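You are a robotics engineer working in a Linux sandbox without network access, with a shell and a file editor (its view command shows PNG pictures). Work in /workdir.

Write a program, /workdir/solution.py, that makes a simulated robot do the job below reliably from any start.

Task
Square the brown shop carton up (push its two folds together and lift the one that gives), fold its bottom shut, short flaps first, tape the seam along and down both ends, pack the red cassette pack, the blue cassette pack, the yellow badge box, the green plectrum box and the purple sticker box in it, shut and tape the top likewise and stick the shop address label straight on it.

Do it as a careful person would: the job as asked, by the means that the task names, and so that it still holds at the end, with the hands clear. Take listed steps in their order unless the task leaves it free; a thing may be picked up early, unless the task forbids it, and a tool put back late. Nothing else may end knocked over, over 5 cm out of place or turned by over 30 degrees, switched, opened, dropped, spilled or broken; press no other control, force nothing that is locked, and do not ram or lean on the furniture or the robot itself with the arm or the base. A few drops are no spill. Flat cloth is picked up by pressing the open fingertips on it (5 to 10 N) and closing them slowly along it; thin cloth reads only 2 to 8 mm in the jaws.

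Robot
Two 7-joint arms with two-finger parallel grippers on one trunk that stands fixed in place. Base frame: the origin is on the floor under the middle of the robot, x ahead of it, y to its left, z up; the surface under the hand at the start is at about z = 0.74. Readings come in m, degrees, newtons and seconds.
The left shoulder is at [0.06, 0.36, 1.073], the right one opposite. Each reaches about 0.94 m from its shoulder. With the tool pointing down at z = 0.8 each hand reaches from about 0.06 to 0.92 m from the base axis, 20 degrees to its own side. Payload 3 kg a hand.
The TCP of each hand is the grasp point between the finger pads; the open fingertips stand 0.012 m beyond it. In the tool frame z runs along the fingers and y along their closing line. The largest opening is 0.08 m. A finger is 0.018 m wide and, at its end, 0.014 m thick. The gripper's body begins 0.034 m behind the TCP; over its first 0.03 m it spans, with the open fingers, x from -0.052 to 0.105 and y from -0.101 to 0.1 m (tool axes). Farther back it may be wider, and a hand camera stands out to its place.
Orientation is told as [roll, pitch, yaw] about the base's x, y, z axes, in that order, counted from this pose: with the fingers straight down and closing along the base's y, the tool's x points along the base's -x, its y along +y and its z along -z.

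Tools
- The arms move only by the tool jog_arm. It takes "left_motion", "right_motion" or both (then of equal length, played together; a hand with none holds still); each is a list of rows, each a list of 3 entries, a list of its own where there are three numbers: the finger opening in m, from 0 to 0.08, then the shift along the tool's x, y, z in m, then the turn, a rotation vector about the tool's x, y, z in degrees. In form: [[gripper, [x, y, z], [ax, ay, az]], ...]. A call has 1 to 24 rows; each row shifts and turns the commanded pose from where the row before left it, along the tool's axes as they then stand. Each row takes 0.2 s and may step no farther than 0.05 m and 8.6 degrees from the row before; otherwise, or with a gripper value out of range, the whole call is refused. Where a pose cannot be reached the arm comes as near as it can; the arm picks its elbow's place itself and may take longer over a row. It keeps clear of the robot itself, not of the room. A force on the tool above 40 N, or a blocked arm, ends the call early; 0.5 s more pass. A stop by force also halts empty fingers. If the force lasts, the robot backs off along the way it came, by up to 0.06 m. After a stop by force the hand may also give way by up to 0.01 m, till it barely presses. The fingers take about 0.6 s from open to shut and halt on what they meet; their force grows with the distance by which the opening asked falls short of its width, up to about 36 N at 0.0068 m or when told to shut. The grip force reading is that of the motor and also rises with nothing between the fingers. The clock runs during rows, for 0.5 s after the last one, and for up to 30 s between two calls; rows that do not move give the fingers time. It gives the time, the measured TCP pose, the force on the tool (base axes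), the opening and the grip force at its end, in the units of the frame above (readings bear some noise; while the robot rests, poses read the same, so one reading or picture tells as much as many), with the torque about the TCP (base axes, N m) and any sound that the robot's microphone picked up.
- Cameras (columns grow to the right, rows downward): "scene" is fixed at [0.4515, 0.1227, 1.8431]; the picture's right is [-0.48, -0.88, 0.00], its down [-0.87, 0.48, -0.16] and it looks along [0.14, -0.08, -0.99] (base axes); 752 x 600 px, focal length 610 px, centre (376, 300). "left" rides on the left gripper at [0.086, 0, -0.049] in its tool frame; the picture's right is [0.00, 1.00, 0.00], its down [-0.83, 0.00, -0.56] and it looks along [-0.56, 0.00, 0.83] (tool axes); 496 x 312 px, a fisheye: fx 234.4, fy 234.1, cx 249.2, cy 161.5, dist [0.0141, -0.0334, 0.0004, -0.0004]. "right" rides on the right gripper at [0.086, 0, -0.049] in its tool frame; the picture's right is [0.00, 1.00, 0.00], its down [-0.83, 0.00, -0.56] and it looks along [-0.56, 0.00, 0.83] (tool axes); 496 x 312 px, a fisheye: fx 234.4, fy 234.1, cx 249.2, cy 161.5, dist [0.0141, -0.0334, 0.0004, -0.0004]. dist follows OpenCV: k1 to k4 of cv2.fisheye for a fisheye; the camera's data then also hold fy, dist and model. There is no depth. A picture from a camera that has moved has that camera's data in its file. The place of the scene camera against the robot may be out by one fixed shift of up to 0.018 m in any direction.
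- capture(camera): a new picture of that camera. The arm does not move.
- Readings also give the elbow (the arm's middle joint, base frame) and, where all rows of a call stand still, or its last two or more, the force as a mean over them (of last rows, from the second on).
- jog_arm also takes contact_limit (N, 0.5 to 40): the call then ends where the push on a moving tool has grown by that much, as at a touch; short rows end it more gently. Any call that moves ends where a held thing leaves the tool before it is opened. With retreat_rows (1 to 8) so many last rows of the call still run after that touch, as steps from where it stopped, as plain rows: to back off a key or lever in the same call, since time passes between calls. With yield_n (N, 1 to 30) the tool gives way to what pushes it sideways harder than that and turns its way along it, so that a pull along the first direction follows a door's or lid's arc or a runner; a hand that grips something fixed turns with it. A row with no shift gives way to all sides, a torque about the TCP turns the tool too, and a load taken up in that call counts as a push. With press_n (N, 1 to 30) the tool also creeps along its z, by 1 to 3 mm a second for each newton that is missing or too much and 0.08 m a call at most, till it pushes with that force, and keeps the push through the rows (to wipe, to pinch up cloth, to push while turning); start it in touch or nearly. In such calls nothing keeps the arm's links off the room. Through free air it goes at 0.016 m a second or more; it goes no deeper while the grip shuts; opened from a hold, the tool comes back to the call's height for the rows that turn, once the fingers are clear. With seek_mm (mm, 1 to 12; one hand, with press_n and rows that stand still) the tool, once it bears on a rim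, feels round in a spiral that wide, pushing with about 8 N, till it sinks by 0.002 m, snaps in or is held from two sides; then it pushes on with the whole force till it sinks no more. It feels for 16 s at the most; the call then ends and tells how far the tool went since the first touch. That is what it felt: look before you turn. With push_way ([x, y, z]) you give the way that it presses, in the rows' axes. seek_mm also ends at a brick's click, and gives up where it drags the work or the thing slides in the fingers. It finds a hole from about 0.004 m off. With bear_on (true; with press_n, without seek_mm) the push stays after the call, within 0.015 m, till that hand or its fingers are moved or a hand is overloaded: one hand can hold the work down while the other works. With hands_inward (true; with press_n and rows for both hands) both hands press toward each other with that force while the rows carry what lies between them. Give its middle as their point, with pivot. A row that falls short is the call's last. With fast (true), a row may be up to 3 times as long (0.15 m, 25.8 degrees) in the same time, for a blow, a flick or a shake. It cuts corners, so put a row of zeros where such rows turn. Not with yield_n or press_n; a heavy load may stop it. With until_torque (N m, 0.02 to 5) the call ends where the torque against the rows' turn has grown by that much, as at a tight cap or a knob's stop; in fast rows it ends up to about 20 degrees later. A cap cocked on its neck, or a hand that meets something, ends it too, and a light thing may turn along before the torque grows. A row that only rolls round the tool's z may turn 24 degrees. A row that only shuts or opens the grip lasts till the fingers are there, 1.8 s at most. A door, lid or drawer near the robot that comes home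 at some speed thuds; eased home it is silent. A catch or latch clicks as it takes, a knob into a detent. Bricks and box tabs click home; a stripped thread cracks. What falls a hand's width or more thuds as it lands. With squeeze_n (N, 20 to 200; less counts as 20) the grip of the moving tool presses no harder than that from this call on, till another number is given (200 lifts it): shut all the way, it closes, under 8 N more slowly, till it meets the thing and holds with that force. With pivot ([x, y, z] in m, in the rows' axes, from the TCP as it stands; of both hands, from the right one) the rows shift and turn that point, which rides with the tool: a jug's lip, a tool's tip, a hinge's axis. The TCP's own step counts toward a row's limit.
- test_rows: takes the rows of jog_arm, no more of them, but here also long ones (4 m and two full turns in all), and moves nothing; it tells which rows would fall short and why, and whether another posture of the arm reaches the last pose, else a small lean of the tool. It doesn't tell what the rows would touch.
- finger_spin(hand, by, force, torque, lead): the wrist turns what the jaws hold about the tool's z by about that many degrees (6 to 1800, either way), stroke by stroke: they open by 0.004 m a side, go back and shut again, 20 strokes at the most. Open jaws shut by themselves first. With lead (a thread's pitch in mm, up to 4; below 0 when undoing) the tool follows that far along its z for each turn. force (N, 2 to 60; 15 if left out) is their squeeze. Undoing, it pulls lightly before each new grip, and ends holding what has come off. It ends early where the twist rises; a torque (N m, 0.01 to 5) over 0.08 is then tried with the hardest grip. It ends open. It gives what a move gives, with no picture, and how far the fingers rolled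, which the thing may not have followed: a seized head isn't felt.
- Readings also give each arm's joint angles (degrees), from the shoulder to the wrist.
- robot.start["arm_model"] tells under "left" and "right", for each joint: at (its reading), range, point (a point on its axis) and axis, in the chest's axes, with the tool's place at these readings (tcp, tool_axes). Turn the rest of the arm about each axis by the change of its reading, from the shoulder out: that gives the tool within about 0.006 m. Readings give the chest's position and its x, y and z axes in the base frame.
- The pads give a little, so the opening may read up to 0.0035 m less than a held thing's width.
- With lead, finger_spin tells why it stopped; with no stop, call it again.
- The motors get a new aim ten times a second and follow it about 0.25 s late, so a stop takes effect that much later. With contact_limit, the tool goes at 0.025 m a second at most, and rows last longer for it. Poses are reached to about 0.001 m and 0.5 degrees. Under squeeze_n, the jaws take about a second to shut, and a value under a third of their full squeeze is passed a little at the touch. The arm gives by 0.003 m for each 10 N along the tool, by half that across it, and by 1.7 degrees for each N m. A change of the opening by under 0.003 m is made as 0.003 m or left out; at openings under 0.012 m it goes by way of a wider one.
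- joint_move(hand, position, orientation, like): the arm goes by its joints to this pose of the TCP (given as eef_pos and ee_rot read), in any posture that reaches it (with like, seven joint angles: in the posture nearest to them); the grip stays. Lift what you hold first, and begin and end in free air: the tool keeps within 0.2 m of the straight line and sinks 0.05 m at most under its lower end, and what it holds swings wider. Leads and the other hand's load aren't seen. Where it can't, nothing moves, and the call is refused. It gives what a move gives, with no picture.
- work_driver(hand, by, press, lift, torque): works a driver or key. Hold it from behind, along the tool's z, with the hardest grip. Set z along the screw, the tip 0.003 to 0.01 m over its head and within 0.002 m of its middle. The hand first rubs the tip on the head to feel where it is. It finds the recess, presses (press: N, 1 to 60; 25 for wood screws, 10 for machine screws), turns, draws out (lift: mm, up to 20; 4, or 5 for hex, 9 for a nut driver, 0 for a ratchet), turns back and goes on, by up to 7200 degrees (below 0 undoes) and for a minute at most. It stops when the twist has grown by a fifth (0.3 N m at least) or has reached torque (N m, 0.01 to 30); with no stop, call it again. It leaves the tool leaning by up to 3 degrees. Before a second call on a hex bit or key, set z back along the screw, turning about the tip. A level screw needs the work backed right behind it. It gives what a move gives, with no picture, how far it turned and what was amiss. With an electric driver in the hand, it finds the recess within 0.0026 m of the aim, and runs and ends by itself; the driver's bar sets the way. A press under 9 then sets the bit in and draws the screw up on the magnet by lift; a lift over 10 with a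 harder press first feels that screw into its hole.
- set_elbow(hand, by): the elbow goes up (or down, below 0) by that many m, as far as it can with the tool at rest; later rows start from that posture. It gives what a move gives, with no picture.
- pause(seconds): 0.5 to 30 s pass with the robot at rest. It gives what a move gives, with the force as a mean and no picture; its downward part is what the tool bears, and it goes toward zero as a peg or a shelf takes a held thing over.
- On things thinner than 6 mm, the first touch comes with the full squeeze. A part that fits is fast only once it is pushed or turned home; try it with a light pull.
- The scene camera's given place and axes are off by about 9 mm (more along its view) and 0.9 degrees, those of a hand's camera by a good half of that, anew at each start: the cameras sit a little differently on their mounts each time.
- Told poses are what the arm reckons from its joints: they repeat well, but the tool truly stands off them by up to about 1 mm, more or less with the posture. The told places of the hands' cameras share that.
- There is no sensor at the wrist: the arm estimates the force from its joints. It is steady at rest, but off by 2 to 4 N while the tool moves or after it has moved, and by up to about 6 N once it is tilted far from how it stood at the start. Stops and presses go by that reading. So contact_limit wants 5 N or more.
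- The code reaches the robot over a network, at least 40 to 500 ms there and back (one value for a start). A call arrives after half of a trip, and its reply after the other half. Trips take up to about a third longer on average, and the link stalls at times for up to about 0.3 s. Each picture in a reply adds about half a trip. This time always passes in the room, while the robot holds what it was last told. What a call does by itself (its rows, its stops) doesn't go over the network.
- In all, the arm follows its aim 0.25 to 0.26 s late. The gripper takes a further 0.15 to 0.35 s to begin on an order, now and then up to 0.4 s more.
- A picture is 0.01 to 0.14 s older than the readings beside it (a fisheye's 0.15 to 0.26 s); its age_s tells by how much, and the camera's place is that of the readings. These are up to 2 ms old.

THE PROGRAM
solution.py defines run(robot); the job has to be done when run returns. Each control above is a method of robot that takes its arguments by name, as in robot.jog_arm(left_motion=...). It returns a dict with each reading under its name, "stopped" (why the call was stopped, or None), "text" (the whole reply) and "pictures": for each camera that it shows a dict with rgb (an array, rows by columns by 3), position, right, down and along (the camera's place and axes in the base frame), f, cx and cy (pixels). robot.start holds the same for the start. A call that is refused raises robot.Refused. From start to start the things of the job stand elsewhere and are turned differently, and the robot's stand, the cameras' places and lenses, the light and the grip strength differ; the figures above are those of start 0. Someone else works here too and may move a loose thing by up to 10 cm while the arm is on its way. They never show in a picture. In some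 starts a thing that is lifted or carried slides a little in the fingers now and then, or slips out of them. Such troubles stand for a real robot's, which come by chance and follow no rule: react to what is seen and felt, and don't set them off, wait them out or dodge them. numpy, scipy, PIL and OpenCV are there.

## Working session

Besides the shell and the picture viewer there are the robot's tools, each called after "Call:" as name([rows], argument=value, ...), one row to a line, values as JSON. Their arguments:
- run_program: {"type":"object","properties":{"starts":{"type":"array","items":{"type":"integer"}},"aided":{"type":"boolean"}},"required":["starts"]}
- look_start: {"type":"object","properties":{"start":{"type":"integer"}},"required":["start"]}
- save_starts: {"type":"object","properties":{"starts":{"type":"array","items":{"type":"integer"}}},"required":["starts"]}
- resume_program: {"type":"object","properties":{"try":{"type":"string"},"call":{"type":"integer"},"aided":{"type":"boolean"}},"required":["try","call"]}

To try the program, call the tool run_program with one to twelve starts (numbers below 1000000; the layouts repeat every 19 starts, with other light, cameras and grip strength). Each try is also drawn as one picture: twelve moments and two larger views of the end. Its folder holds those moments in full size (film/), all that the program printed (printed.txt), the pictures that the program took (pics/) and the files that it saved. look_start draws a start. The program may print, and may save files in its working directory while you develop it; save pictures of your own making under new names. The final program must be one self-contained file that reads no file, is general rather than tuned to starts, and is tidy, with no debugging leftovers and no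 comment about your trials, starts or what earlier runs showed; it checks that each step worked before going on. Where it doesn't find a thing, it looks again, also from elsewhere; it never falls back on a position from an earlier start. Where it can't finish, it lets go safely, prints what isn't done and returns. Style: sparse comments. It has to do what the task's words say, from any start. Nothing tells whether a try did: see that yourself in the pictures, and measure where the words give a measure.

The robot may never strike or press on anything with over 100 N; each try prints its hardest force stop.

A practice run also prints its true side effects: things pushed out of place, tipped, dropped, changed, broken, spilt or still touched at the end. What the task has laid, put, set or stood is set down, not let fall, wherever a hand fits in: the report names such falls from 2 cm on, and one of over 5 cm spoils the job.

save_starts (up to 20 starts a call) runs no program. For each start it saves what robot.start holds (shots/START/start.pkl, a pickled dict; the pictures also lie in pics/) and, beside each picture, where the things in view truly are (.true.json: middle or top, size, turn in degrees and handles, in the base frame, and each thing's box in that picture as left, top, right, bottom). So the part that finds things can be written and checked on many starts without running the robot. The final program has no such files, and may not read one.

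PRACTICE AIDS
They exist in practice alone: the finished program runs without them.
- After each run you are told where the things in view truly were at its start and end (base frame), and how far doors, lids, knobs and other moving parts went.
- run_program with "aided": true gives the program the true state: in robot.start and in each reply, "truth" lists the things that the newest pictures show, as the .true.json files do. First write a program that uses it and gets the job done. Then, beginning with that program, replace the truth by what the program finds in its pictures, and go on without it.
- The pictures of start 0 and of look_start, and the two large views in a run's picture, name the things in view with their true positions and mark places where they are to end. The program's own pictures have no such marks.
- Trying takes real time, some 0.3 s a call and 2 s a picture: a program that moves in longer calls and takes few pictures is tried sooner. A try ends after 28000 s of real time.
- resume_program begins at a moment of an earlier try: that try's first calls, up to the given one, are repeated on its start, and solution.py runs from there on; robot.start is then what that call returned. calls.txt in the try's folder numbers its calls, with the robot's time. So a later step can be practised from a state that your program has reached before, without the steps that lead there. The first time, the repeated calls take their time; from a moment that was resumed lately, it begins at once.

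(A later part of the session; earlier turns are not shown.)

```bash
cd /workdir; cat src/i_flaps.py src/l_label.py; cat x_job.py cfg.py build.py lg.sh dr.sh
```

```text
from h_carton import *
# ---------------------------------------------------------------- flaps and packing

# The hands' roll and opening while they fold the near long flap over the short ones.
NEAR_FLAP = ((42, 0.066), (48, 0.054), (54, 0.043), (58, 0.033), (60, 0.024), (60, 0.016))
# Where the TCP lets each item go: along, across and above the carton's middle, roll, pitch, camera's side.
SEATS = {
    "red": (0.059, 0, 0.027, 15, 0, -1),
    "blue": (-0.059, 0, 0.029, -15, 0, -1),
    "yellow": (0, 0.019, 0.001, 0, 5, -1),
    "green": (0, 0.019, 0.016, 0, 0, -1),
    "purple": (0, -0.024, 0.002, 0, 5, 1),
}


def seat_pose(carton, colour, up=0.0):
    along, across, height, roll, pitch, camera = SEATS[colour]
    along -= np.sign(along) * min(0.008, up / 4)
    R = aim(-Z, camera * carton.v)
    R = turn(carton.v, -roll) @ turn(R[:, 1], pitch) @ R
    return carton.centre + along * carton.u + across * carton.v + (height + up) * Z, R


class Packer(Folder):
    """Works the flaps and fills the carton."""

    def see_flaps(self, expected, posture="down"):
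        """Looks at the standing carton after its upper flaps were worked."""
        before = replace(self.carton, pose=self.carton.pose.copy())
        self.carton.flaps[:] = expected
        unsure = {"bottom" if self.carton.roll == UPTURNED else "top": 25}
        return self.see_carton(posture=posture, guesses=[self.carton, before], **unsure)

    def leave_short_flap(self, hand):
        rig, carton = self.rig, self.carton
        rig.move(hand, [straddle_pose(carton, hand, 92, opening, 60) for opening in (0.022, 0.028, 0.034)], dwell=2)
        rig.move(hand, straddle_pose(carton, hand, 92, 0.034, 60, lift=0.008), step=0.005)
        rig.move(hand, straddle_pose(carton, hand, 92, 0.034, 60, lift=0.008, back=0.07), step=0.01)

    def leave_seam(self):
        p, R = self.rig.told["left"]
        self.rig.move("left", [(p + 0.02 * Z, R, 0.04), (p + 0.04 * Z, R, 0.07), (p + 0.1 * Z, R, 0.08)], step=0.005)

    def fold_flaps(self):
        """Folds the short flaps, then the long ones, which stay low enough to keep the short ones down."""
        rig, carton = self.rig, self.carton
        start = min(*carton.flaps[:2], 5) - 5
        above = {h: lifted(straddle_pose(carton, h, start, lift=0.05), 0.12) for h in HANDS}
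        self.bring_both([above, *(pair(straddle_pose, carton, *args) for args in ([start], [92], [92, 0.016, 60]))], "inward")
        rig.both([pair(straddle_pose, carton, start, lift=lift) for lift in (0.05, 0.004)], step=0.02)
        rig.both([pair(straddle_pose, carton, angle) for angle in np.linspace(start, 92, 19)], step=0.006, dwell=2)
        for roll, opening in NEAR_FLAP:
            rig.both([pair(straddle_pose, carton, 92, opening, roll)], deg=3, dwell=2)
        carton.flaps[:2] = 90
        self.leave_short_flap("left")
        rig.shift("left", 0.12 * Z - 0.03 * carton.u)
        p, R, opening = seam_pose(carton, 0, -0.1, 0.3, 0.01)
        self.travel("left", (p + 0.1 * Z, R, opening), "down", then=[seam_pose(carton, a, -0.02, 0.3) for a in (0, 94)],
                    beside=rig.shape("right"))
        rig.move("left", [lifted(seam_pose(carton, 0, -0.02, 0.3, 0.02), up) for up in (0.05, 0)], step=0.02)
        rig.move("left", [seam_pose(carton, a, -0.02, 0.3) for a in np.linspace(0, 60, 13)], step=0.006, dwell=2)
        self.leave_short_flap("right")
        rig.move("left", [seam_pose(carton, a, -0.02, 0.3) for a in np.linspace(60, 94, 8)], step=0.006, dwell=2)
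        rig.pause(2)
        self.leave_seam()
        rig.shift("right", 0.08 * carton.u + 0.15 * Z)
        self.see_flaps([89, 89, 42, 42])

    def shut(self):
        for _ in range(3):
            flaps = self.carton.flaps
            shorts_in = min(flaps[:2]) > 40
            if shorts_in and min(flaps[2:]) > 28:
                return
            if max(flaps[2:]) > (28 if shorts_in else 3):
                self.bend_flaps(True, -1, -max(flaps[2:]), 25, 5)
                self.see_flaps([*flaps[:2], -5, -5])
            if min(flaps[2:]) < -14 or min(flaps[:2]) < -35:
                self.raise_flaps()
            self.fold_flaps()
        raise Setback("the flaps do not stay folded")

    def fold_end(self):
        self.see_flaps(self.carton.flaps)
        self.shut()

    def bend_flaps(self, long, side, start, most, end):
        """Pushes two opposite flaps from leaning out by `start` to `most`, and eases off to `end`."""
        rig, carton = self.rig, self.carton

        def at(angle, **options):
            return pair(flap_pose, carton, long, angle, side, **options)

        off = 0.008 if side < 0 else 0.0
        self.bring_both([apart(carton, at(start, off=off, up=0.11), 0.06), at(start), at(most), at(end, up=0.13)], "down")
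        rig.both([at(start, off=off, up=0.11), at(start, off=off)], step=0.015)
        rig.both([at(angle) for angle in np.linspace(start, most, 20)], step=0.01, dwell=3)
        above = at(end, off=0.005, up=0.13)
        rig.both([at(angle) for angle in np.linspace(most, end, 7)] + [above, apart(carton, above, 0.06)], step=0.015)

    def spread_flaps(self):
        """Bends the top flaps outward, so that a hand can reach into the carton."""
        for _ in range(3):
            flaps = self.carton.flaps.copy()
            if max(flaps[:2]) < -55 and max(flaps[2:]) < -45:
                return
            if max(flaps[:2]) >= -55:
                self.bend_flaps(False, -1, -max(flaps[:2]), 125, 60)
            if max(flaps[2:]) >= -45:
                self.bend_flaps(True, -1, -max(flaps[2:]), 110, 45)
            self.see_flaps([-66, -66, -57, -57])
        raise Setback("the top flaps do not stay spread")

    def raise_flaps(self):
        flaps = self.carton.flaps.copy()
        if min(flaps[2:]) < -14:
            self.bend_flaps(True, 1, 23 - min(flaps[2:]), -13, 30)
        if min(flaps[:2]) < -35:
            self.bend_flaps(False, 1, 22 - min(flaps[:2]), -2, 30)
        self.see_flaps([-20, -20, -5, -5])

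    def holds(self, colour, views):
        """Whether the item is seen inside the carton."""
        carton, size = self.carton, ITEMS[colour][1]
        places = [p - carton.centre for view in views for p in blobs(view, colour, TABLE + 0.06, 0.5 * size[0] * size[1])]
        return any(abs(p @ carton.u) < 0.11 and abs(p @ carton.v) < 0.08 for p in places)

    def part_packs(self, hand):
        """Opens the fingers between the two cassette packs, which makes room for the small boxes."""
        rig, carton = self.rig, self.carton
        R = aim(-Z, -carton.v)
        low = carton.centre + 0.01 * carton.v + 0.005 * Z, turn(R[:, 1], 11) @ R
        rig.move(hand, (*lifted(low, 0.08), 0.0), step=0.025, dwell=4)
        if not rig.move(hand, low, step=0.01, contact_limit=10):
            rig.move(hand, [(*low, opening) for opening in np.arange(0.02, 0.067, 0.005)], dwell=4)
            rig.fingers(hand, 0.02)
        rig.move(hand, lifted(low, 0.08), step=0.012)
        rig.move(hand, lifted(low, 0.22))

    def pack(self, colour):
        rig = self.rig
        if colour not in self.items:
            return
        for _ in range(3):
            if self.loosest(colour) != colour:
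                self.make_way(colour)
            grasp = self.pick(colour)
            if grasp.fits_carton:
                break
            self.set_down(self.parking_spot())
        else:
            raise Setback(f"no grip on the {ITEMS[colour][0]} fits into the carton")
        hand = grasp.hand
        for _ in range(3):
            before = self.carton.centre
            self.carry(seat_pose(self.carton, colour, 0.21), seat_pose(self.carton, colour))
            rig.pause(0.5)
            self.fit_carton([self.view(hand)], [self.carton], np.r_[np.zeros(5), [2] * 4])
            if norm(self.carton.centre - before) < 0.015:
                break
        rig.move(hand, seat_pose(self.carton, colour, 0.115), step=0.02)
        self.check_hold()
        rig.move(hand, [seat_pose(self.carton, colour, up) for up in (0.032, 0)], step=0.01, contact_limit=8)
        if rig.pose(hand)[0][2] > seat_pose(self.carton, colour, 0.018)[0][2]:
            raise Setback(f"the {ITEMS[colour][0]} does not go into the carton")
        self.let_go(0.006)
        rig.move(hand, seat_pose(self.carton, colour, 0.1), step=0.015)
        rig.move(hand, (seat_pose(self.carton, colour, 0.21)[0], aim(-Z, SEATS[colour][5] * self.carton.v), 0.08), dwell=2)
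        view = self.view(hand)
        if not self.holds(colour, [view]):
            self.refind(colour, [view])
            raise Setback(f"the {ITEMS[colour][0]} is not in the carton")
        del self.items[colour]
        if colour == "blue":
            self.part_packs(hand)
from k_tape import *
# ---------------------------------------------------------------- labelling

# The TCP's way back from and above the place of the label's free end, as the hanging label is laid down.
LAYING = ((0.061, 0.095), (0.061, 0.086), (0.07, 0.072), (0.082, 0.055), (0.092, 0.04), (0.098, 0.027))


@dataclass
class LabelGrasp:
    """Which hand takes the label, on which side its camera is, and the arm's posture."""
    hand: str
    side: int
    joints: np.ndarray = None

    def axes(self, ahead, dip):
        return aim(cos(dip) * ahead - sin(dip) * Z, self.side * cross(Z, ahead))

    def taking(self, label):
        """Poses before the label, around its edge, and with it lifted off the feeder."""
        ahead = heading(label.pose[2])
        R = self.axes(ahead, 38)
        at = backed((label.foot + 0.075 * Z - 0.041 * ahead, R), 0.012)
        return [backed(at, 0.09), at, (at[0] + 0.18 * Z - 0.05 * ahead, R)]

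    def laying(self, carton, back, up):
        ahead = -SIDE[self.hand] * carton.u
        return label_place(carton) + (0.057 - back) * ahead + up * Z, self.axes(ahead, 45)

    def pressing(self, carton, along, up):
        """The other hand's shut fingers over the label."""
        ahead = -SIDE[self.hand] * carton.u
        return tip_at(label_place(carton) + along * ahead + up * Z, aim(-Z - 0.7 * ahead, ahead), -Z)


def label_place(carton):
    return carton.centre + LID * Z + 0.038 * carton.v


def push_pose(carton, off, up=0.0):
    """The left hand's open fingers against the left wall of the shut carton."""
    return carton.centre - (WALL + 0.009 + off) * carton.u + (0.03 + up) * Z, aim(-Z, -carton.u), 0.07


class Labeller(Taper):
    """Takes the label from its feeder and sticks it on the far top flap."""

    def __init__(self, robot):
        super().__init__(robot)
        self.label_grasp = None
        self.label_laid = False

    def label_grasps(self, carton):
        """Grasps with which one arm gets from the feeder to the carton in a straight move, and their ease."""
        obstacles = np.concatenate([self.obstacles("carton"), carton.boxes()])
        for hand, side in itertools.product(HANDS, (-1, 1)):
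            arm, grasp = self.rig.arms[hand], LabelGrasp(hand, side)
            taking = grasp.taking(self.label)
            if min(gap(hand_shape(*pose, 0.03)[:4], obstacles[2:]) for pose in taking) < 0.008:
                continue
            way = taking + [grasp.laying(carton, *at) for at in ((0.061, 0.19), LAYING[0], LAYING[-1], (0.2, 0.15))]
            for like in np.random.default_rng(0).uniform(0.6 * arm.low, 0.6 * arm.high, (30, 7)) * (0.7, 1, 0.7, 1.3, 1.2, 1, 1.5):
                q = arm.solve(*way[0], like)
                path = arm.follow(way[1:], q, 13) if q is not None else []
                if len(path) == len(way):
                    ease = min(min(1, arm.slack(q) / 12, gap(arm.links(q), obstacles) / 0.05) for q in path)
                    yield ease, replace(grasp, joints=path[0])

    def plan_label(self):
        """How far the carton has to be pushed out of the hand's way, and the grasp."""
        options = []
        for by in (0.0, 0.04, 0.08, 0.12, 0.16, 0.2):
            carton = self.carton.shifted(by * self.carton.u)
            if by and gap(carton.boxes(), self.obstacles("carton")[2:]) < 0.015:
                break
            options += [(ease - by, by, grasp) for ease, grasp in self.label_grasps(carton) if ease > 0.2]
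            if any(worth > 0.9 - by for worth, _, _ in options):
                break
        if not options:
            raise Setback("no hand gets at the label")
        return max(options, key=lambda option: option[0])[1:]

    def push_carton(self, by):
        rig, carton = self.rig, self.carton
        after = carton.shifted(by * carton.u)
        self.home("right")
        self.travel("left", push_pose(carton, 0.015, 0.12), "down", then=[push_pose(carton, 0.015), push_pose(after, 0)])
        rig.move("left", push_pose(carton, 0.015), step=0.015)
        rig.move("left", push_pose(after, 0), step=0.006, dwell=1)
        self.carton = after
        rig.move("left", [push_pose(after, 0.015), push_pose(after, 0.03, 0.12)], step=0.015)
        self.see_carton()

    def face_label(self):
        """Brings a hand before the label and makes sure of where that is."""
        for sure in (False, True, True, True, True):
            by, grasp = self.plan_label()
            if by:
                self.push_carton(by + 0.005)
                continue
            way, label = grasp.taking(self.label), self.label
            self.home(OTHER[grasp.hand])
            self.travel(grasp.hand, (*way[0], 0.04), grasp.joints, then=way[1:])
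            self.rig.pause(0.5)
            seen = self.find_label([self.view(grasp.hand)])
            self.label = seen or (label if sure else self.search(self.find_label))
            if (seen or sure) and norm(wrap(self.label.pose - label.pose) / (0.01, 0.01, 8)) < 1:
                return grasp
        raise Setback("the label is not where it was seen")

    def take_label(self):
        rig, grasp = self.rig, self.face_label()
        hand, (_, at, lift) = grasp.hand, grasp.taking(self.label)
        rig.move(hand, (*backed(at, 0.04), 0.03), step=0.015, dwell=2)
        rig.move(hand, at, step=0.008, dwell=2)
        self.label_grasp = grasp
        rig.move(hand, (*lifted(at, 0.011), 0.0), step=0.002, dwell=4, squeeze_n=SOFT_GRIP)
        rig.move(hand, lifted(at, 0.06), step=0.004)
        rig.move(hand, [lifted(at, 0.1), lift], step=0.008, dwell=3)
        view, shape = self.view(hand), self.label.boxes()
        good, _, seen = Cover([view], shape, "white", 0.02).counts(shape)
        if good > 0.5 * seen:
            self.label_grasp = None
            raise Setback("the label has stayed on its feeder")

    def lay_label(self):
        """Lets the free end touch down, lays the label back from it and presses it on with the other hand."""
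        rig, grasp = self.rig, self.label_grasp
        hand, helper = grasp.hand, OTHER[grasp.hand]
        over = grasp.laying(self.carton, 0.061, 0.19)
        rig.move(hand, over, step=0.015, deg=4)
        self.travel(helper, grasp.pressing(self.carton, 0.14, 0.12), "down",
                    then=[grasp.pressing(self.carton, along, 0) for along in (0.035, -0.045)],
                    beside=rig.sweep(hand, [grasp.laying(self.carton, *LAYING[-1])]))
        rig.pause(0.5)
        self.fit_carton([self.view(helper)], [self.carton], np.zeros(9))
        carton = self.carton
        ahead = -SIDE[hand] * carton.u
        way = [grasp.laying(carton, *at) for at in LAYING]
        rig.move(hand, way[0], step=0.012, dwell=3)
        rig.move(hand, way[1], step=0.004, dwell=2)
        rig.move(hand, way[2:], step=0.004, dwell=1)
        rig.move(helper, [grasp.pressing(carton, 0.06, 0.05), grasp.pressing(carton, 0.035, 0.008)], step=0.015)
        rig.move(helper, grasp.pressing(carton, 0.035, -0.002), step=0.003, dwell=2)
        p, R = way[-1]
        rig.fingers(hand, 0.008)
        self.label_grasp, self.label_laid = None, True
        rig.move(hand, [(p - 0.015 * ahead + 0.006 * Z, R), (p - 0.05 * ahead + 0.03 * Z, R)], step=0.004)
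        rig.move(hand, (p - 0.12 * ahead + 0.13 * Z, R), step=0.02)
        for along in (0.01, -0.02, -0.045):
            rig.move(helper, [grasp.pressing(carton, at, 0.012) for at in (along + 0.025, along)], step=0.006)
            rig.move(helper, grasp.pressing(carton, along, -0.002), step=0.003, dwell=2)
        rig.move(helper, [grasp.pressing(carton, -0.045, 0.02), grasp.pressing(carton, 0.1, 0.12)], step=0.015)
        self.home(hand)

    def check_label(self):
        views, carton = self.see_carton(), self.carton
        shape = placed(LABEL, (LID + 0.05 - 0.075) * Z, np.eye(3))
        label, match = find([shape], "white", views, [carton.pose[2] + turned for turned in (0, 30, 60, 90, 120, 150)],
                            lambda thing: norm((thing.foot - carton.centre)[:2]) < 0.1)
        if match < 0.4:
            raise Setback("the label is not seen on the carton")
        if abs(wrap(label.pose[2] - carton.pose[2], 180)) > 8:
            raise Setback("the label is askew")

    def stick_label(self):
        if not self.label_laid:
            if not self.label_grasp:
                self.take_label()
            self.lay_label()
        self.check_label()
# dev runner: staged, with resumable states
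CFG=dict(stop=99,tries=1)
exec(open('/workdir/cfg.py').read())
import types
_m=sys.modules['sol']=types.ModuleType('sol')
for _c in (Rig,Arm,Lens,Thing,Gun,Carton,Grasp,LabelGrasp): _c.__module__='sol'; setattr(_m,_c.__name__,_c)
_U=pickle.Unpickler
def key(r): return '/workdir/states/%.2f_%.4f_%.4f.pkl'%(r['time'],r['left_eef_pos'][0],r['right_eef_pos'][1])
def nearest(r):
    import glob
    val=lambda f:np.array([float(x) for x in os.path.basename(f)[:-4].split('_')]); me=val(key(r))
    return min(glob.glob('/workdir/states/*.pkl'),key=lambda f:norm((val(f)-me)/(1,.001,.001))-os.path.getmtime(f)*1e-5)
def ctruth():
    T=SPY.T; o=''
    if 'carton' in T: t=T['carton']; o+=f"true {np.array(t['centre'])} yaw {t.get('yaw')}"+('' if 'carton' in SPY.seen else '?')
    f=lambda n:f"{T[n].get('now',-99):.0f}"+('' if n in SPY.seen else '?') if n in T else '-'
    return o+' w '+f('left wall')+' b '+' '.join(f(k+' bottom flap') for k in('left','right','back','front'))+' t '+' '.join(f(k+' top flap') for k in('left','right','back','front'))
_fit=World.fit_carton
def _fit2(self,*a):
    try: m=_fit(self,*a)
    except Setback: say(f'  fit FAILED n{SPY.n}',ctruth()); raise
    c=self.carton; e=''
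    if {'left wall','right wall'}<=set(SPY.T):
        d=(tv('left wall')+tv('right wall'))/2-c.centre; e=f"err {d@c.u*1e3:.0f},{d@c.v*1e3:.0f},{d[2]*1e3:.0f},{wrap(bearing(tv('right wall')-tv('left wall'))-c.pose[2]):.1f}"+('' if {'left wall','right wall'}<=SPY.seen else '?')
    say(f"  fit n{SPY.n} m{m:.2f} r{c.roll} {c.pose[0]:.3f} {c.pose[1]:.3f} {c.pose[2]:.1f} w{c.pose[3]:.0f}",*c.pose[4:].round().astype(int),'|',e,ctruth().split(' w ')[1]); return m
World.fit_carton=_fit2
def _trace(cls,name,show=None):
    f=getattr(cls,name)
    def g(self,*a,**k):
        r=f(self,*a,**k); say(f'  {name}{[x for x in a if isinstance(x,(str,int,float))] or ""} n{SPY.n}',show(self,r,*a) if show else ''); return r
    setattr(cls,name,g)
_trace(Folder,'plan',lambda j,r:f'{j.place} slide {j.slide} edge {j.edge:.3f} wall {j.rig.wall:.2f}')
_trace(Handler,'pick',lambda j,r,c:f"{r.hand} {r.side} {r.roll} {r.pitch} {r.offset} w{j.rig.width(r.hand):.4f}")
_trace(Handler,'refind',lambda j,r,c,*a:err(r,ITEMS[c][0])+f' {r.pose}')
for _n in('open_up','bend_corners','true_up','flip'): _trace(Folder,_n)
for _n in('fold_flaps','bend_flaps','pack'): _trace(Packer,_n)
gt=lambda j,r:str({k:v for k,v in SPY.T.get('red tape gun',{}).items() if k in('centre','yaw','tilt')})+('' if 'red tape gun' in SPY.seen else '?')
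for _n in('take_gun','lay_gun','tip_gun','turn_gun_over'): _trace(GunHandler,_n,gt)
_trace(GunHandler,'inspect_gun',lambda j,r:f'{j.gun.pose} {j.gun.fall} '+gt(j,r))
_trace(Taper,'pinch_seam')
_trace(Folder,'feel_table',lambda j,r,*a:{h:round(float(v),4) for h,v in r.items()})
_trace(Taper,'bear_on',lambda j,r,*a:f"{r:.4f} F{j.rig.force('right')-a[2]} {j.rig.sounds[-3:]}")
_trace(Taper,'run_tape',lambda j,r:f"{j.rig.sounds}")
_trace(Taper,'taped',lambda j,r,*a:r)
_trace(Labeller,'plan_label',lambda j,r:f"{r[0]} {r[1].hand} {r[1].side} {r[1].joints.round()}")
lt=lambda j,r,*a:str({k:v for k,v in SPY.T.get('shop address label',{}).items() if k in('centre','yaw','tilt','foot_top_z')})+('' if 'shop address label' in SPY.seen else '?')
for _n in('take_label','lay_label','check_label'): _trace(Labeller,_n,lt)
_trace(World,'find_label',lambda j,r,*a:err(r,'shop address label',180,dy=90))
_trace(World,'find_gun',lambda j,r,*a:err(r,'red tape gun',360,vec(-.036,-.009,0)))
_dr=misplaced
def misplaced(v,b,c):
    r=_dr(v,b,c)
    if r: say(f'  misplaced n{SPY.n} {c}',Cover([v],b,c,0.04).counts(b))
    return r
_as=Rig.astray
def _as2(s,h):
    r=_as(s,h)
    if r and not SPY.last.get('stopped'): say(f'  astray n{SPY.n} {h} d{(s.pose(h)[0]-s.told[h][0])*1e3} rot{norm(rotvec(s.pose(h)[1].T@s.told[h][1])):.1f} F{s.force(h)} q{s.joints(h).round()}',[l[60:330] for l in SPY.last['text'].splitlines() if 'short' in l or 'reach' in l])
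    return r and not CFG.get('lenient')
Rig.astray=_as2
_call=Rig.call
def _call2(s,c,**k):
    r=_call(s,c,**k)
    if c in('jog_arm','joint_move'):
        sh={h:s.shape(h) for h in HANDS}; g=gap(*sh.values()); ym=corners(sh['left'])[:,1].max(); hs=[h for h in HANDS if h+'_motion' in k or k.get('hand')==h]
        if g<0.0 or ym>s.wall-0.015 or (r['stopped'] and 'contact_limit' not in k) or CFG.get('verbose',(0,0))[0]<=SPY.n<CFG.get('verbose',(0,0))[1]:
            say(f'   .{SPY.n} gap{g*1e3:.0f} y{ym:.2f}',*[f"{h[0].upper()} {' '.join('%.0f'%x for x in s.pose(h)[0]*1e3)} F{','.join('%.0f'%x for x in s.force(h))}"+(f" q{','.join('%.0f'%x for x in s.joints(h))}" if CFG.get('q',1) else '') for h in hs],CFG.get('extra',lambda:'')())
    return r
Rig.call=_call2
def run(robot):
    global SPY,JOB
    SPY=Spy(robot); first=0
    if robot.start['time']>0:
        d=_U(open(CFG.get('state') or nearest(robot.start),'rb')).load(); job=Job.__new__(Job); job.__dict__.update(dict(gun_home=None,gun_rest=None,label_grasp=None,label_laid=False,**CFG.get('defaults',{}))); job.__dict__.update(d['job']); job.rig.wall=getattr(job.rig,'wall',0) or job.wall; job.rig.__dict__.setdefault('load',{h:NOTHING for h in HANDS}); job.__dict__.setdefault('carried',None); job.rig.robot=SPY; SPY.T={**d['T'],**SPY.T}; SPY.n=d['n']; first=d['step']
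    else: job=Job(SPY)
    JOB=job
    for a in('gun','gun_home','gun_rest'):
        g=getattr(job,a)
        if g and not isinstance(g,Gun): setattr(job,a,Gun(g.shape,g.pose))
    for i,(name,step) in enumerate(job.steps()):
        if i<first: continue
        if i>CFG['stop']: break
        if i>first:
            job.rig.pause(0.5); job.rig.robot=None; os.makedirs('/workdir/states',exist_ok=True)
            for f in(key(SPY.last),f's{i}.pkl'): pickle.dump(dict(job=job.__dict__,n=SPY.n,T=SPY.T,step=i),open(f,'wb'))
            job.rig.robot=SPY
        say(f'[{i}] {name} n{SPY.n} t{SPY.t:.0f} cpu{_time.process_time():.0f}')
        for k in range(CFG['tries']):
            try: CFG.get('hook',{}).get(i,lambda j:step())(job); break
            except Exception as e:
                tb=traceback.extract_tb(e.__traceback__); say(f'  !! n{SPY.n} {e!r}'[:200],'>'.join(f'{t.name}:{t.lineno}' for t in tb[2:]))
                if not isinstance(e,Setback) or k==CFG['tries']-1: return
            try: job.recover()
            except Setback as e: say(f'  !! recover n{SPY.n} {e!r}'[:200],'>'.join(f'{t.name}:{t.lineno}' for t in traceback.extract_tb(e.__traceback__)[1:]))
    say(f'end n{SPY.n} t{SPY.t:.0f}')
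CFG.update(stop=99,tries=3)
"""python3 build.py            -> final solution.py
   python3 build.py dev FILE   -> solution.py = all sources + dev.py + FILE"""
import sys,glob,re
src=''
for f in sorted(glob.glob('/workdir/src/[a-z]_*.py')):
    src+=re.sub(r'^from [a-z]_\w+ import \*\n','\n\n',open(f).read())
if len(sys.argv)>1:
    src+='\n'+open('/workdir/dev.py').read()+'\n'+(open(sys.argv[2]).read() if len(sys.argv)>2 else '')
compile(src,'solution.py','exec'); open('/workdir/solution.py','w').write(src); print(src.count('\n'),'lines')
n=${1:-$(ls -d runs/* | tail -1 | cut -c6-8)}; for d in runs/${n}_*; do echo "== $d $(date +%H:%M)"; grep -v "fit n\|refind\|feel_table\|bend_\|open_up\|fold_flaps\|  pack\[\|find_gun\|take_gun\|pinch_seam\|flip\[\|gap-[0-9] \|STOP.*row 5.*changed by\|find_label\|lay_label" $d/log.txt | sed -E "s/heard: //g; s/stopped in //; s/the force on the tool //; s/(changed by).*/\1/; s/\(the readings.*\)'\)//; s/^(\[[0-9]+\]) .* (n[0-9]+ t[0-9]+) cpu.*/\1 \2/; s/'//g" | cut -c1-${2:-200} | tr -s ' ' | awk '/^\[/{printf "\n%s",$0;next}{printf " |%s",$0}'; echo; done
printf '%s\n' "$@" | xargs -P2 -I{} sh -c 'D=1 W=400 python3 dry.py {} > /tmp/d{}.txt 2>&1'
for j in "$@"; do tail -${T:-7} /tmp/d$j.txt | sed -E 's/arms@[a-z_>T]+=-?[0-9] //g; s/arms@[a-z_>T]+=-?[0-9]$//' | cut -c1-${C:-260}; done
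```

```bash
cd /workdir; ls runs | tail -8; cat t8.py t9.py | head -80; grep -h "wall 0\." runs/1[01]*/log.txt | sed -E 's/.*wall //' | sort | uniq -c; for d in runs/113_*; do echo $d; grep -n "run_tape\|bear_on\|!!" $d/log.txt | cut -c1-220; done
```

```text
108_start1
109_start1
110_start1
111_start1
112_start17
112_start7
113_start15
113_start17
import sys; sys.path.insert(0,'/workdir')
from tsee import *
N='slab bump cam wrist f f f f upper elbow fore plate link7'.split()
def load(f):
    j=Job.__new__(Job); j.__dict__.update(unp(f)['job']); return j
def near(rig,ql,qr,k=3):
    a,b=rig.arms['left'].shape(np.array(ql,float),.07),rig.arms['right'].shape(np.array(qr,float),.02)
    return ' '.join(f'L{N[i]}-R{N[j]}:{g*1e3:.0f}' for g,i,j in sorted((gap(a[[i]],b[[j]]),i,j) for i in range(13) for j in range(13) if max(i,j)>7)[:k])
def setq(rig,h,q):
    q=np.array(q,float); p,R=rig.arms[h].forward(q)[:2]; rig.reading.update({h+'_joint angles':q,h+'_eef_pos':p,h+'_ee_rot':Rotation.from_matrix(R@DOWN).as_euler('xyz',degrees=True)}); rig.told[h]=p,R
if __name__=='__main__':
    j=load('runs/113_start17/s5.pkl'); rig=j.rig; R=(43,32,36,104,-99,90,-101)
    for L in ((-22,-19,23,114,8,84,-86),(-8,-31,13,132,5,78,-40),(2,-44,4,150,3,73,5),(10,30,44,110,-26,51,-18)): print(L,near(rig,L,R),'|',near(rig,L,(46,41,36,98,-104,99,-119)))
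    print(rig.arms['right'].forward(np.array(R,float))[2].round(2)); print(rig.arms['left'].forward(np.array((-22,-19,23,114,8,84,-86.)))[2].round(2))
    j=load('runs/113_start15/s14.pkl'); rig=j.rig; setq(rig,'left',(2,-44,4,150,3,73,5))
    j.take('right','gun',placed(GUN_BODY,-GUN_HOLD.T@GUN_GRIP,GUN_HOLD.T)); rig.opening['right']=0
    for q in ((3,-33,19,173,-143,34,-22),(9,-41,-35,172,-97,11,-60)):
        setq(rig,'right',q); a=rig.arms['right']
        g,e=a.posture([handle_pose(j.gun_rest,.05),handle_pose(j.gun_rest)],'down',j.obstacles())
        for w in rig.route('right',g,j.obstacles()):
            s=a.shape(w,0); print(w.round(),a.forward(w)[0].round(2),a.forward(w)[2][5].round(2),'own upper %.0f'%(1e3*gap(s[[0,1,2,3,12]],s[[8]])))
        print()
from t8 import *
import re
j=load('runs/113_start15/s14.pkl'); rig=j.rig; a=rig.arms['right']; G=placed(GUN_BODY,-GUN_HOLD.T@GUN_GRIP,GUN_HOLD.T)
def sh(a,q):
    p,R,P,ax=a.forward(q); return limb(P[1]-.125*ax[1],P[1]+.125*ax[1],.055,ax[0]), limb(P[1],P[1]-.33*ax[0]*np.sign(ax[0][2]),.06,ax[1])
def info(q):
    q=np.array(q,float); s=a.shape(q,0,G); S,B=sh(a,q); g=s[13:]
    return '%s gun-upper %.0f gun-fore %.0f gun-sh %.0f gun-base %.0f hand-sh %.0f l7-sh %.0f fore-sh %.0f  elbow %s'%(q.round(),*[1e3*x for x in (gap(g,s[[8]]),gap(g,s[[10,11]]),gap(g,S),gap(g,B),gap(s[:4],np.concatenate([S,B])),gap(s[[12]],np.concatenate([S,B])),gap(s[[10,11]],np.concatenate([S,B])))],a.forward(q)[2][3].round(2))
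for l in open('runs/113_start15/all.txt'):
    n=int(l.split()[0])
    if n in (229,230,231,267,268,269,568,569,570,571,608,609): print(n,info(eval(re.findall(r' q([-0-9,]+)',l)[-1])))
for q in ((25,-52,-59,169,-71,33,-84),(29,-35,-74,169,-85,5,-62)): print('ref',info(q))
print(a.forward(np.zeros(7))[3][:2].round(2))
L=rig.arms['left']
for ql in ((-22,-19,23,114,8,84,-86),(-26,-20,27,114,9,84,-87),(-8,-31,13,132,5,78,-40),(2,-44,4,150,3,73,5),(10,30,44,110,-26,51,-18)):
    print(ql,[[round(1e3*gap(x,a.shape(np.array(qr,float),0))) for x in sh(L,np.array(ql,float))] for qr in ((43,32,36,104,-99,90,-101),(30,33,51,108,-104,98,-112),(46,41,36,98,-104,99,-119))])
      1 0.55
      1 0.56
      2 0.65
      1 0.68
      2 0.69
      5 0.73
runs/113_start15
40:  bear_on[5.5, 10] n242 0.0000 F[ 2.  -1.8  8.8] ['heard: rip', 'heard: rip, rip', 'heard: rip']
41:  bear_on[4.5, 8.5] n254 0.0000 F[1.7 5.9 0.5] ['heard: rip, rip', 'heard: rip, rip, rip', 'heard: rip']
42:  run_tape n263 ['heard: snap']
98:  bear_on[5.5, 10] n583 0.0000 F[-1.9 -4.8  9. ] ['heard: rip', 'heard: rip, rip', 'heard: rip']
99:  bear_on[4.5, 8.5] n595 -0.0009 F[ 0.   4.6 -0.7] ['heard: rip, rip', 'heard: rip, rip, rip', 'heard: rip']
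100:  run_tape n604 ['heard: snap']
104:  !! n609 Refusal('joint_move was refused: it found no way there; nothing moved') seal:2397>tape:2383>return_gun:2110>travel:1063>travel:1008>travel:1005>swing:1015>_call2:2736>call:859
108:  !! recover n609 Refusal('joint_move was refused: it found no way there; nothing moved') recover:2605>put_gun_away:2151>return_gun:2110>travel:1063>travel:1008>travel:1005>swing:1015>_call2:2736>call:859
runs/113_start17
36:  bear_on[5.5, 10] n218 0.0000 F[ 1.  -4.6  8.1] ['heard: rip', 'heard: rip, rip', 'heard: rip']
37:  bear_on[4.5, 8.5] n231 0.0000 F[-0.6  6.7  0.4] ['heard: rip, rip, rip', 'heard: rip, rip', 'heard: rip']
39:  !! n244 Setback('the right hand fell short') seal:2397>tape:2380>g:2703>run_tape:2347>guide:2264>move:931>go:908
43:  !! recover n245 Refusal('joint_move was refused: it found no way there; nothing moved') recover:2605>put_gun_away:2150>home:1080>travel:1063>travel:1008>travel:1005>swing:1015>_call2:2736>call:859
44:  !! n246 Setback('no free way for the right arm') seal:2393>see_flaps:1902>see_carton:1732>bring_both:1074>travel:1063>travel:1005>route:989
48:  !! recover n247 Refusal('joint_move was refused: it found no way there; nothing moved') recover:2605>put_gun_away:2148>search:1165>home:1080>travel:1063>travel:1008>travel:1005>swing:1015>_call2:2736>call:859
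60:  !! n298 Refusal('joint_move was refused: it found no way there; nothing moved') seal:2397>tape:2374>g:2703>take_gun:2089>locate_gun:2167>g:2703>inspect_gun:2186>travel:1063>travel:1008>travel:1005>swing:1015>_call2:
```

```bash
cd /workdir; cat dev.py | head -90; sed -n '225,246p' runs/113_*17*/all.txt | cut -c1-330
```

```text
import pickle, traceback, time as _time, os, sys
np.set_printoptions(linewidth=220,suppress=True,precision=3)
def say(*a):
    with open('log.txt','a') as f: print(*a,file=f)
class Spy:
    """counts calls, keeps truth and pictures"""
    def __init__(s,robot):
        s._r=robot; s.start=robot.start; s.Refused=robot.Refused; s.n=0; s.T={}; s.seen=set(); s.t=0; s.note(robot.start); s.last=robot.start; s.pics=[]
    def note(s,r):
        s.seen=set(); s.t=r.get('time',s.t)
        for t in r.get('truth',[]):
            n=t['name'].replace('brown shop carton ','').replace('brown shop ',''); s.T[n]=t; s.seen.add(n)
    def __getattr__(s,name):
        if name.startswith('_'): raise AttributeError(name)
        def f(**k):
            try: r=getattr(s._r,name)(**k)
            except s.Refused as e: say('   REFUSED',name,str(e)[:200]); raise
            s.n+=1; s.note(r); s.last=r
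            if 'left_eef_pos' in r:
                f1=lambda v,m=1:','.join('%.0f'%(x*m) for x in v); g=s.T.get('red tape gun',{}) if 'red tape gun' in s.seen else {}
                who='>'.join(f'{t.name}:{t.lineno}' for t in traceback.extract_stack() if t.name not in('f','g','call','_call2','play','go','move','both','shift','<lambda>','run','travel','swing') and t.filename==traceback.extract_stack()[-1].filename)[-40:]
                with open('all.txt','a') as o: print(s.n,'t%.0f'%s.t,name[:5],*[f"{h[0].upper()} {f1(r[h+'_eef_pos'],1e3)} r{f1(r[h+'_ee_rot'])} F{f1(r[h+'_force'])} w{r[h+'_width']*1e3:.1f} g{r[h+'_grip_force']:.0f} q{f1(r[h+'_joint angles'])}" for h in HANDS if h+'_motion' in k or k.get('hand')==h or name=='pause'],g and f"gun {f1(g['centre'],1e3)} {f1(g['handles'][0],1e3)}" or '',*[l[7:] for l in r['text'].splitlines() if 'heard' in l],who,file=o)
            if r.get('stopped'): say('   STOP',s.n,r['stopped'][:120])
            return r
        return f
SPY=None
def tv(n,k='centre'): return np.array(SPY.T[n][k],float)
def err(th,n,per=180,off=vec(0,0,0),dy=0):
    if not th or n not in SPY.T: return f'{n}:-'
    t=SPY.T[n]; d=(th.foot+turn(Z,th.pose[2])@off-tv(n))*1000
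    return f"{n.split()[0]}:{d[0]:.0f},{d[1]:.0f},{wrap(th.pose[2]-t.get('yaw',0)-dy,per):.0f}"+('' if n in SPY.seen else '?')
def dumpjob(job,name):
    r=job.rig.robot; job.rig.robot=None
    try: pickle.dump(dict(job=job.__dict__,n=SPY.n+getattr(SPY,'n0',0),T=SPY.T),open(f'{name}.pkl','wb'))
    finally: job.rig.robot=r
_pic=Rig.picture
def _picture(self,hand,*a):
    p=_pic(self,hand,*a); k={a:(np.array(b) if a=='rgb' else b) for a,b in p[0].items()}
    pickle.dump(dict(pic=k,hand=hand,body=p[2],mount=p[1].mount,grey=p[1].grey,T={n:SPY.T[n] for n in SPY.seen}),open(f'p{SPY.n:04d}.pkl','wb')); return p
Rig.picture=_picture
259 t475 joint R 438,-387,1039 r39,10,-13 F-0,1,-0 w0.0 g17 q2,-21,-22,147,32,69,-18  ach:2369>see_carton:1732>bring_both:1074
260 t477 joint R 420,-428,1032 r31,43,-59 F-0,0,2 w0.0 g18 q-3,-20,-28,150,41,73,22 gun 525,40,789 570,-42,772 ach:2369>see_carton:1732>bring_both:1074
261 t478 joint R 403,-467,1032 r-29,58,-144 F0,0,1 w0.0 g17 q-6,-20,-37,151,48,77,63 gun 525,40,789 570,-42,772 ach:2369>see_carton:1732>bring_both:1074
262 t481 jog_a L 433,171,1070 r0,-17,-86 F-2,-0,1 w0.0 g17 q12,-27,10,148,24,54,-78 gun 525,40,789 570,-42,772 _carton:1732>bring_both:1075>fingers:942
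263 t483 joint L 457,94,1052 r-28,-10,-24 F-1,-0,3 w0.0 g18 q8,-15,18,141,44,52,-28 gun 525,40,789 570,-42,772 ach:2369>see_carton:1732>bring_both:1075
264 t485 joint L 479,19,1038 r-37,30,25 F-2,1,1 w0.0 g17 q9,-3,21,134,63,50,22 gun 525,40,789 570,-42,772 ach:2369>see_carton:1732>bring_both:1075
265 t487 joint L 502,-48,1032 r28,58,118 F-3,0,2 w0.0 g17 q1,8,32,127,84,49,71 gun 525,40,789 570,-42,772 ach:2369>see_carton:1732>bring_both:1075
266 t488 pause L 502,-48,1033 r28,59,117 F-3,0,2 w0.0 g17 q1,8,32,127,84,49,71 R 403,-467,1032 r-29,58,-144 F0,-0,1 w0.0 g18 q-6,-20,-37,151,48,77,63 gun 525,40,789 570,-42,772 hin_reach:2369>see_carton:1733>pause:869
269 t490 jog_a L 490,-100,884 r20,62,111 F-4,1,3 w0.0 g17 q8,31,33,120,98,36,43 R 418,-412,883 r-21,62,-137 F1,-0,1 w0.0 g17 q2,7,-35,154,74,72,31  e:2373>bring_within_reach:2370>flip:1837
270 t493 jog_a L 484,-130,883 r20,61,111 F-2,7,3 w0.0 g18 q11,33,34,117,100,33,43 R 425,-383,883 r-21,62,-137 F0,-6,1 w0.0 g18 q5,5,-32,156,78,69,32  e:2373>bring_within_reach:2370>flip:1838
271 t498 jog_a L 492,70,884 r20,62,124 F-2,7,2 w0.0 g17 q-7,16,30,140,106,46,35 R 492,-190,884 r-21,61,-124 F0,-7,1 w0.0 g18 q20,11,-15,146,94,62,37 gun 540,89,795 616,32,790 e:2373>bring_within_reach:2370>flip:1842
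272 t499 jog_a L 492,103,884 r20,62,124 F-4,1,4 w0.0 g18 q-10,14,28,143,102,49,36 R 492,-222,884 r-21,61,-124 F1,1,1 w0.0 g17 q17,11,-17,146,90,65,37 gun 530,95,799 599,29,807 e:2373>bring_within_reach:2370>flip:1846
273 t501 jog_a L 492,156,1032 r29,58,131 F-3,1,2 w0.0 g18 q-14,-12,23,147,84,63,66 R 492,-276,1032 r-28,58,-131 F2,0,0 w0.0 g17 q12,-11,-21,147,66,68,65 gun 543,83,789 611,18,772 e:2373>bring_within_reach:2370>flip:1847
274 t502 jog_a R 491,-276,1032 r-28,58,-131 F2,0,0 w0.0 g17 q12,-11,-21,147,67,68,65 gun 543,83,789 611,18,772 lip:1848>see_carton:1732>bring_both:1074
275 t503 joint L 491,155,1032 r29,59,131 F-3,1,2 w0.0 g17 q-10,-11,19,147,84,62,66 gun 543,83,789 611,18,772 lip:1848>see_carton:1732>bring_both:1075
276 t504 pause L 491,155,1033 r28,59,131 F-4,1,3 w0.0 g18 q-10,-12,19,147,84,62,66 R 491,-276,1032 r-28,58,-131 F1,-0,0 w0.0 g17 q12,-11,-21,147,67,68,65 gun 543,83,789 611,18,772 2370>flip:1848>see_carton:1733>pause:869
279 t507 jog_a R 491,-276,1032 r-28,58,-131 F1,0,0 w80.0 g0 q12,-11,-21,147,67,68,65 gun 543,83,789 611,18,772 2397>tape:2374>take_gun:2085>fingers:942
280 t509 joint R 506,-345,980 r19,36,-62 F-0,1,3 w80.0 g0 q10,-5,-21,142,45,59,28 gun 543,83,789 611,18,772 seal:2397>tape:2374>take_gun:2085
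281 t510 joint R 533,-420,950 r17,8,-19 F0,1,-1 w80.0 g0 q9,1,-21,136,24,51,-8 gun 543,83,789 611,18,772 seal:2397>tape:2374>take_gun:2085
282 t512 joint R 573,-484,938 r0,0,30 F-2,0,1 w80.0 g0 q0,7,-14,131,3,42,-45 gun 543,83,789 611,18,772 seal:2397>tape:2374>take_gun:2085
283 t513 pause L 491,155,1033 r28,59,131 F-3,2,3 w0.0 g17 q-10,-12,19,147,84,62,66 R 572,-484,939 r0,0,30 F-2,1,1 w80.0 g0 q0,7,-14,131,3,42,-45 gun 543,83,789 611,18,772 l:2397>tape:2374>take_gun:2086>pause:869
285 t515 joint L 422,210,1069 r-20,29,44 F-0,-0,2 w0.0 g18 q-3,-28,11,149,43,68,35 gun 543,83,789 611,18,772 89>locate_gun:2165>search:1165>home:1080
```

```bash
cd /workdir; for d in runs/112_start17 runs/113_start17 runs/113_start15 runs/112_start7; do echo $d; grep "run_tape" $d/all.txt | grep " R " | sed -E 's/ q[-0-9,]+//; s/ [^ ]*run_tape:([0-9]+).*/ :\1/' | awk '{a[NR]=$0} /snap/{for(i=NR-9;i<=NR;i++)print a[i]; print "--"} END{if(FILENAME=="" && 0)print}' | cut -c1-150; done; echo; grep -E "^2(2[89]|3[0-9]|4[0-4]) " runs/113_start17/all.txt | sed -E 's/ [^ ]*run_tape:([0-9]+).*/ :\1/' | cut -c1-190
```

```text
runs/112_start17
runs/113_start17
runs/113_start15
248 t477 jog_a R 423,-36,1092 r63,54,-117 F-2,-2,-1 w23.2 g21 gun 426,-69,1075 421,-1,1141 rip, rip :2331
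249 t481 jog_a R 414,82,1082 r70,46,-112 F-1,-1,1 w22.4 g22 gun 417,47,1069 411,122,1126 rip, rip, rip :2331
250 t485 jog_a R 410,132,1054 r80,28,-106 F-1,0,-6 w22.0 g22 gun 414,94,1052 406,183,1084 :2332
253 t495 jog_a R 407,170,1000 r84,19,-104 F-1,-1,-5 w22.0 g21 gun 410,133,1005 403,226,1020 :2336
255 t499 jog_a R 407,158,991 r84,20,-104 F-0,3,-4 w22.4 g21 gun 411,120,994 404,213,1013 rip :2339
256 t500 jog_a R 408,158,978 r83,20,-105 F-2,3,-4 w22.4 g21 gun 411,120,981 404,213,1000 :2339
257 t502 jog_a R 407,158,964 r84,20,-104 F-1,5,-3 w22.4 g21 gun 410,120,968 404,213,987 rip :2339
258 t505 jog_a R 410,127,996 r78,33,-107 F-2,1,-6 w22.4 g21 gun 413,90,989 408,175,1032 :2342
259 t507 jog_a R 412,111,1011 r75,40,-109 F-1,3,-7 w22.4 g21 gun 415,75,999 409,154,1052 :2342
260 t509 jog_a R 413,96,1021 r71,45,-111 F-2,4,-6 w22.4 g21 gun 416,61,1006 411,134,1067 snap :2342
--
582 t1137 jog_a R 426,-244,1013 r28,70,-157 F0,-3,-6 w22.4 g21 gun 425,-267,982 426,-232,1071 rip, rip :2317
583 t1141 jog_a R 427,-221,1030 r25,70,-160 F-2,-4,4 w22.0 g21 gun 426,-243,999 428,-213,1089 rip :2317
584 t1144 jog_a R 430,-169,1030 r25,70,-160 F-0,-4,3 w22.0 g21 gun 429,-191,999 431,-161,1089 rip, rip :2319
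588 t1155 jog_a R 437,-38,1014 r64,54,-125 F-1,-2,0 w22.8 g21 gun 436,-71,996 439,-3,1063 rip, rip :2331
589 t1160 jog_a R 444,80,1004 r70,47,-120 F-2,-3,-1 w22.4 g21 gun 443,44,990 447,120,1048 rip, rip, rip :2331
590 t1163 jog_a R 448,130,976 r80,28,-114 F-3,-1,-4 w22.0 g22 gun 446,92,974 450,182,1006 :2332
593 t1173 jog_a R 450,168,923 r84,19,-112 F-2,-0,-5 w22.0 g21 gun 448,131,928 453,224,944 :2336
596 t1178 jog_a R 447,156,913 r83,20,-112 F-1,4,-4 w22.4 g21 gun 446,118,916 450,211,936 rip :2339
597 t1180 jog_a R 447,156,900 r83,20,-112 F1,4,-5 w22.4 g21 gun 445,118,903 450,211,923 :2339
598 t1181 jog_a R 448,156,886 r83,20,-112 F-0,5,-6 w22.4 g21 gun 446,118,890 451,211,909 rip, snap, rip :2339
--
588 t1155 jog_a R 437,-38,1014 r64,54,-125 F-1,-2,0 w22.8 g21 gun 436,-71,996 439,-3,1063 rip, rip :2331
589 t1160 jog_a R 444,80,1004 r70,47,-120 F-2,-3,-1 w22.4 g21 gun 443,44,990 447,120,1048 rip, rip, rip :2331
590 t1163 jog_a R 448,130,976 r80,28,-114 F-3,-1,-4 w22.0 g22 gun 446,92,974 450,182,1006 :2332
593 t1173 jog_a R 450,168,923 r84,19,-112 F-2,-0,-5 w22.0 g21 gun 448,131,928 453,224,944 :2336
596 t1178 jog_a R 447,156,913 r83,20,-112 F-1,4,-4 w22.4 g21 gun 446,118,916 450,211,936 rip :2339
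597 t1180 jog_a R 447,156,900 r83,20,-112 F1,4,-5 w22.4 g21 gun 445,118,903 450,211,923 :2339
598 t1181 jog_a R 448,156,886 r83,20,-112 F-0,5,-6 w22.4 g21 gun 446,118,890 451,211,909 rip, snap, rip :2339
599 t1184 jog_a R 446,124,918 r78,33,-115 F-0,2,-5 w22.4 g22 gun 445,87,911 449,172,954 :2342
600 t1186 jog_a R 446,108,932 r74,40,-117 F-1,0,-6 w22.8 g21 gun 444,72,921 449,151,974 :2342
601 t1188 jog_a R 445,93,943 r71,45,-119 F1,1,-6 w22.8 g20 gun 443,59,928 448,131,990 snap :2342
--
runs/112_start7

228 t414 jog_a L 455,-119,939 r0,-0,-85 F1,-1,2 w70.4 g0 q9,29,45,110,-25,52,-19 gun 431,147,1050 425,236,1084 :2333
229 t416 jog_a L 457,-118,931 r0,-0,-85 F-1,1,18 w70.6 g0 q10,30,44,110,-26,51,-18 gun 431,147,1050 425,236,1084 :2334
230 t420 jog_a R 426,228,1002 r83,20,-105 F2,-0,-3 w22.1 g22 q46,41,36,98,-104,99,-119 gun 427,186,1005 421,279,1022 :2336
231 t422 jog_a R 426,216,1003 r83,21,-105 F1,5,-4 w23.4 g22 q45,39,36,101,-103,98,-117 gun 426,174,1002 422,265,1028 rip _tape:2337>meet_left_end:2300>guide:2264
232 t423 jog_a R 426,216,993 r83,21,-105 F2,4,-4 w23.4 g22 q45,40,36,101,-103,98,-116 gun 426,174,991 421,265,1017 :2339
233 t425 jog_a R 426,216,980 r83,20,-105 F3,4,-5 w23.4 g22 q48,40,32,100,-102,96,-115 gun 427,174,978 422,265,1004 rip :2339
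234 t426 jog_a R 426,216,966 r83,20,-104 F2,3,-5 w23.4 g22 q49,42,31,100,-103,97,-114 gun 426,174,964 422,265,990 :2339
235 t429 jog_a R 430,185,997 r77,34,-108 F2,-1,-5 w23.5 g22 q43,32,34,109,-99,90,-101 gun 430,144,985 427,227,1033 :2342
236 t431 jog_a R 431,168,1011 r74,40,-109 F2,-2,-3 w23.5 g22 q40,27,35,113,-98,86,-95 gun 431,129,994 428,205,1052 :2342
237 t433 jog_a R 432,153,1022 r70,46,-112 F2,0,-3 w23.5 g22 q37,22,36,117,-98,81,-89 gun 432,116,1001 429,185,1066 :2342
238 t434 jog_a R 432,144,1029 r68,50,-114 F0,6,-0 w23.5 g22 q36,19,36,120,-97,78,-85 gun 432,109,1005 429,173,1076 :2342
239 t436 jog_a R 432,134,1036 r64,54,-116 F1,8,2 w23.5 g22 q34,16,36,122,-97,75,-80 gun 432,101,1009 430,158,1085 :2342
240 t438 jog_a R 433,126,1041 r62,56,-119 F1,11,6 w23.8 g22 q33,14,36,124,-97,73,-78 gun 433,95,1012 431,147,1091 :2342
241 t439 jog_a R 433,117,1045 r58,59,-121 F1,11,9 w24.2 g22 q32,11,36,126,-97,70,-75 gun 433,88,1014 431,135,1097 :2342
242 t442 jog_a R 427,212,1018 r75,39,-109 F1,-3,-4 w24.2 g22 q43,33,36,104,-99,90,-100 gun 427,173,1001 425,249,1059 :2345
243 t446 jog_a L 522,309,1228 r0,-0,-86 F-2,-2,2 w70.4 g0 q-22,-19,23,114,8,84,-86 gun 428,173,1002 425,249,1059 :2346
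244 t447 jog_a R 428,210,1023 r75,38,-109 F1,-2,-4 w24.2 g22 q43,32,36,104,-99,90,-101 gun 428,172,1007 425,248,1064 :2347grep: runs/112_start17/all.txt: No such file or directory
grep: runs/112_start7/all.txt: No such file or directory
```

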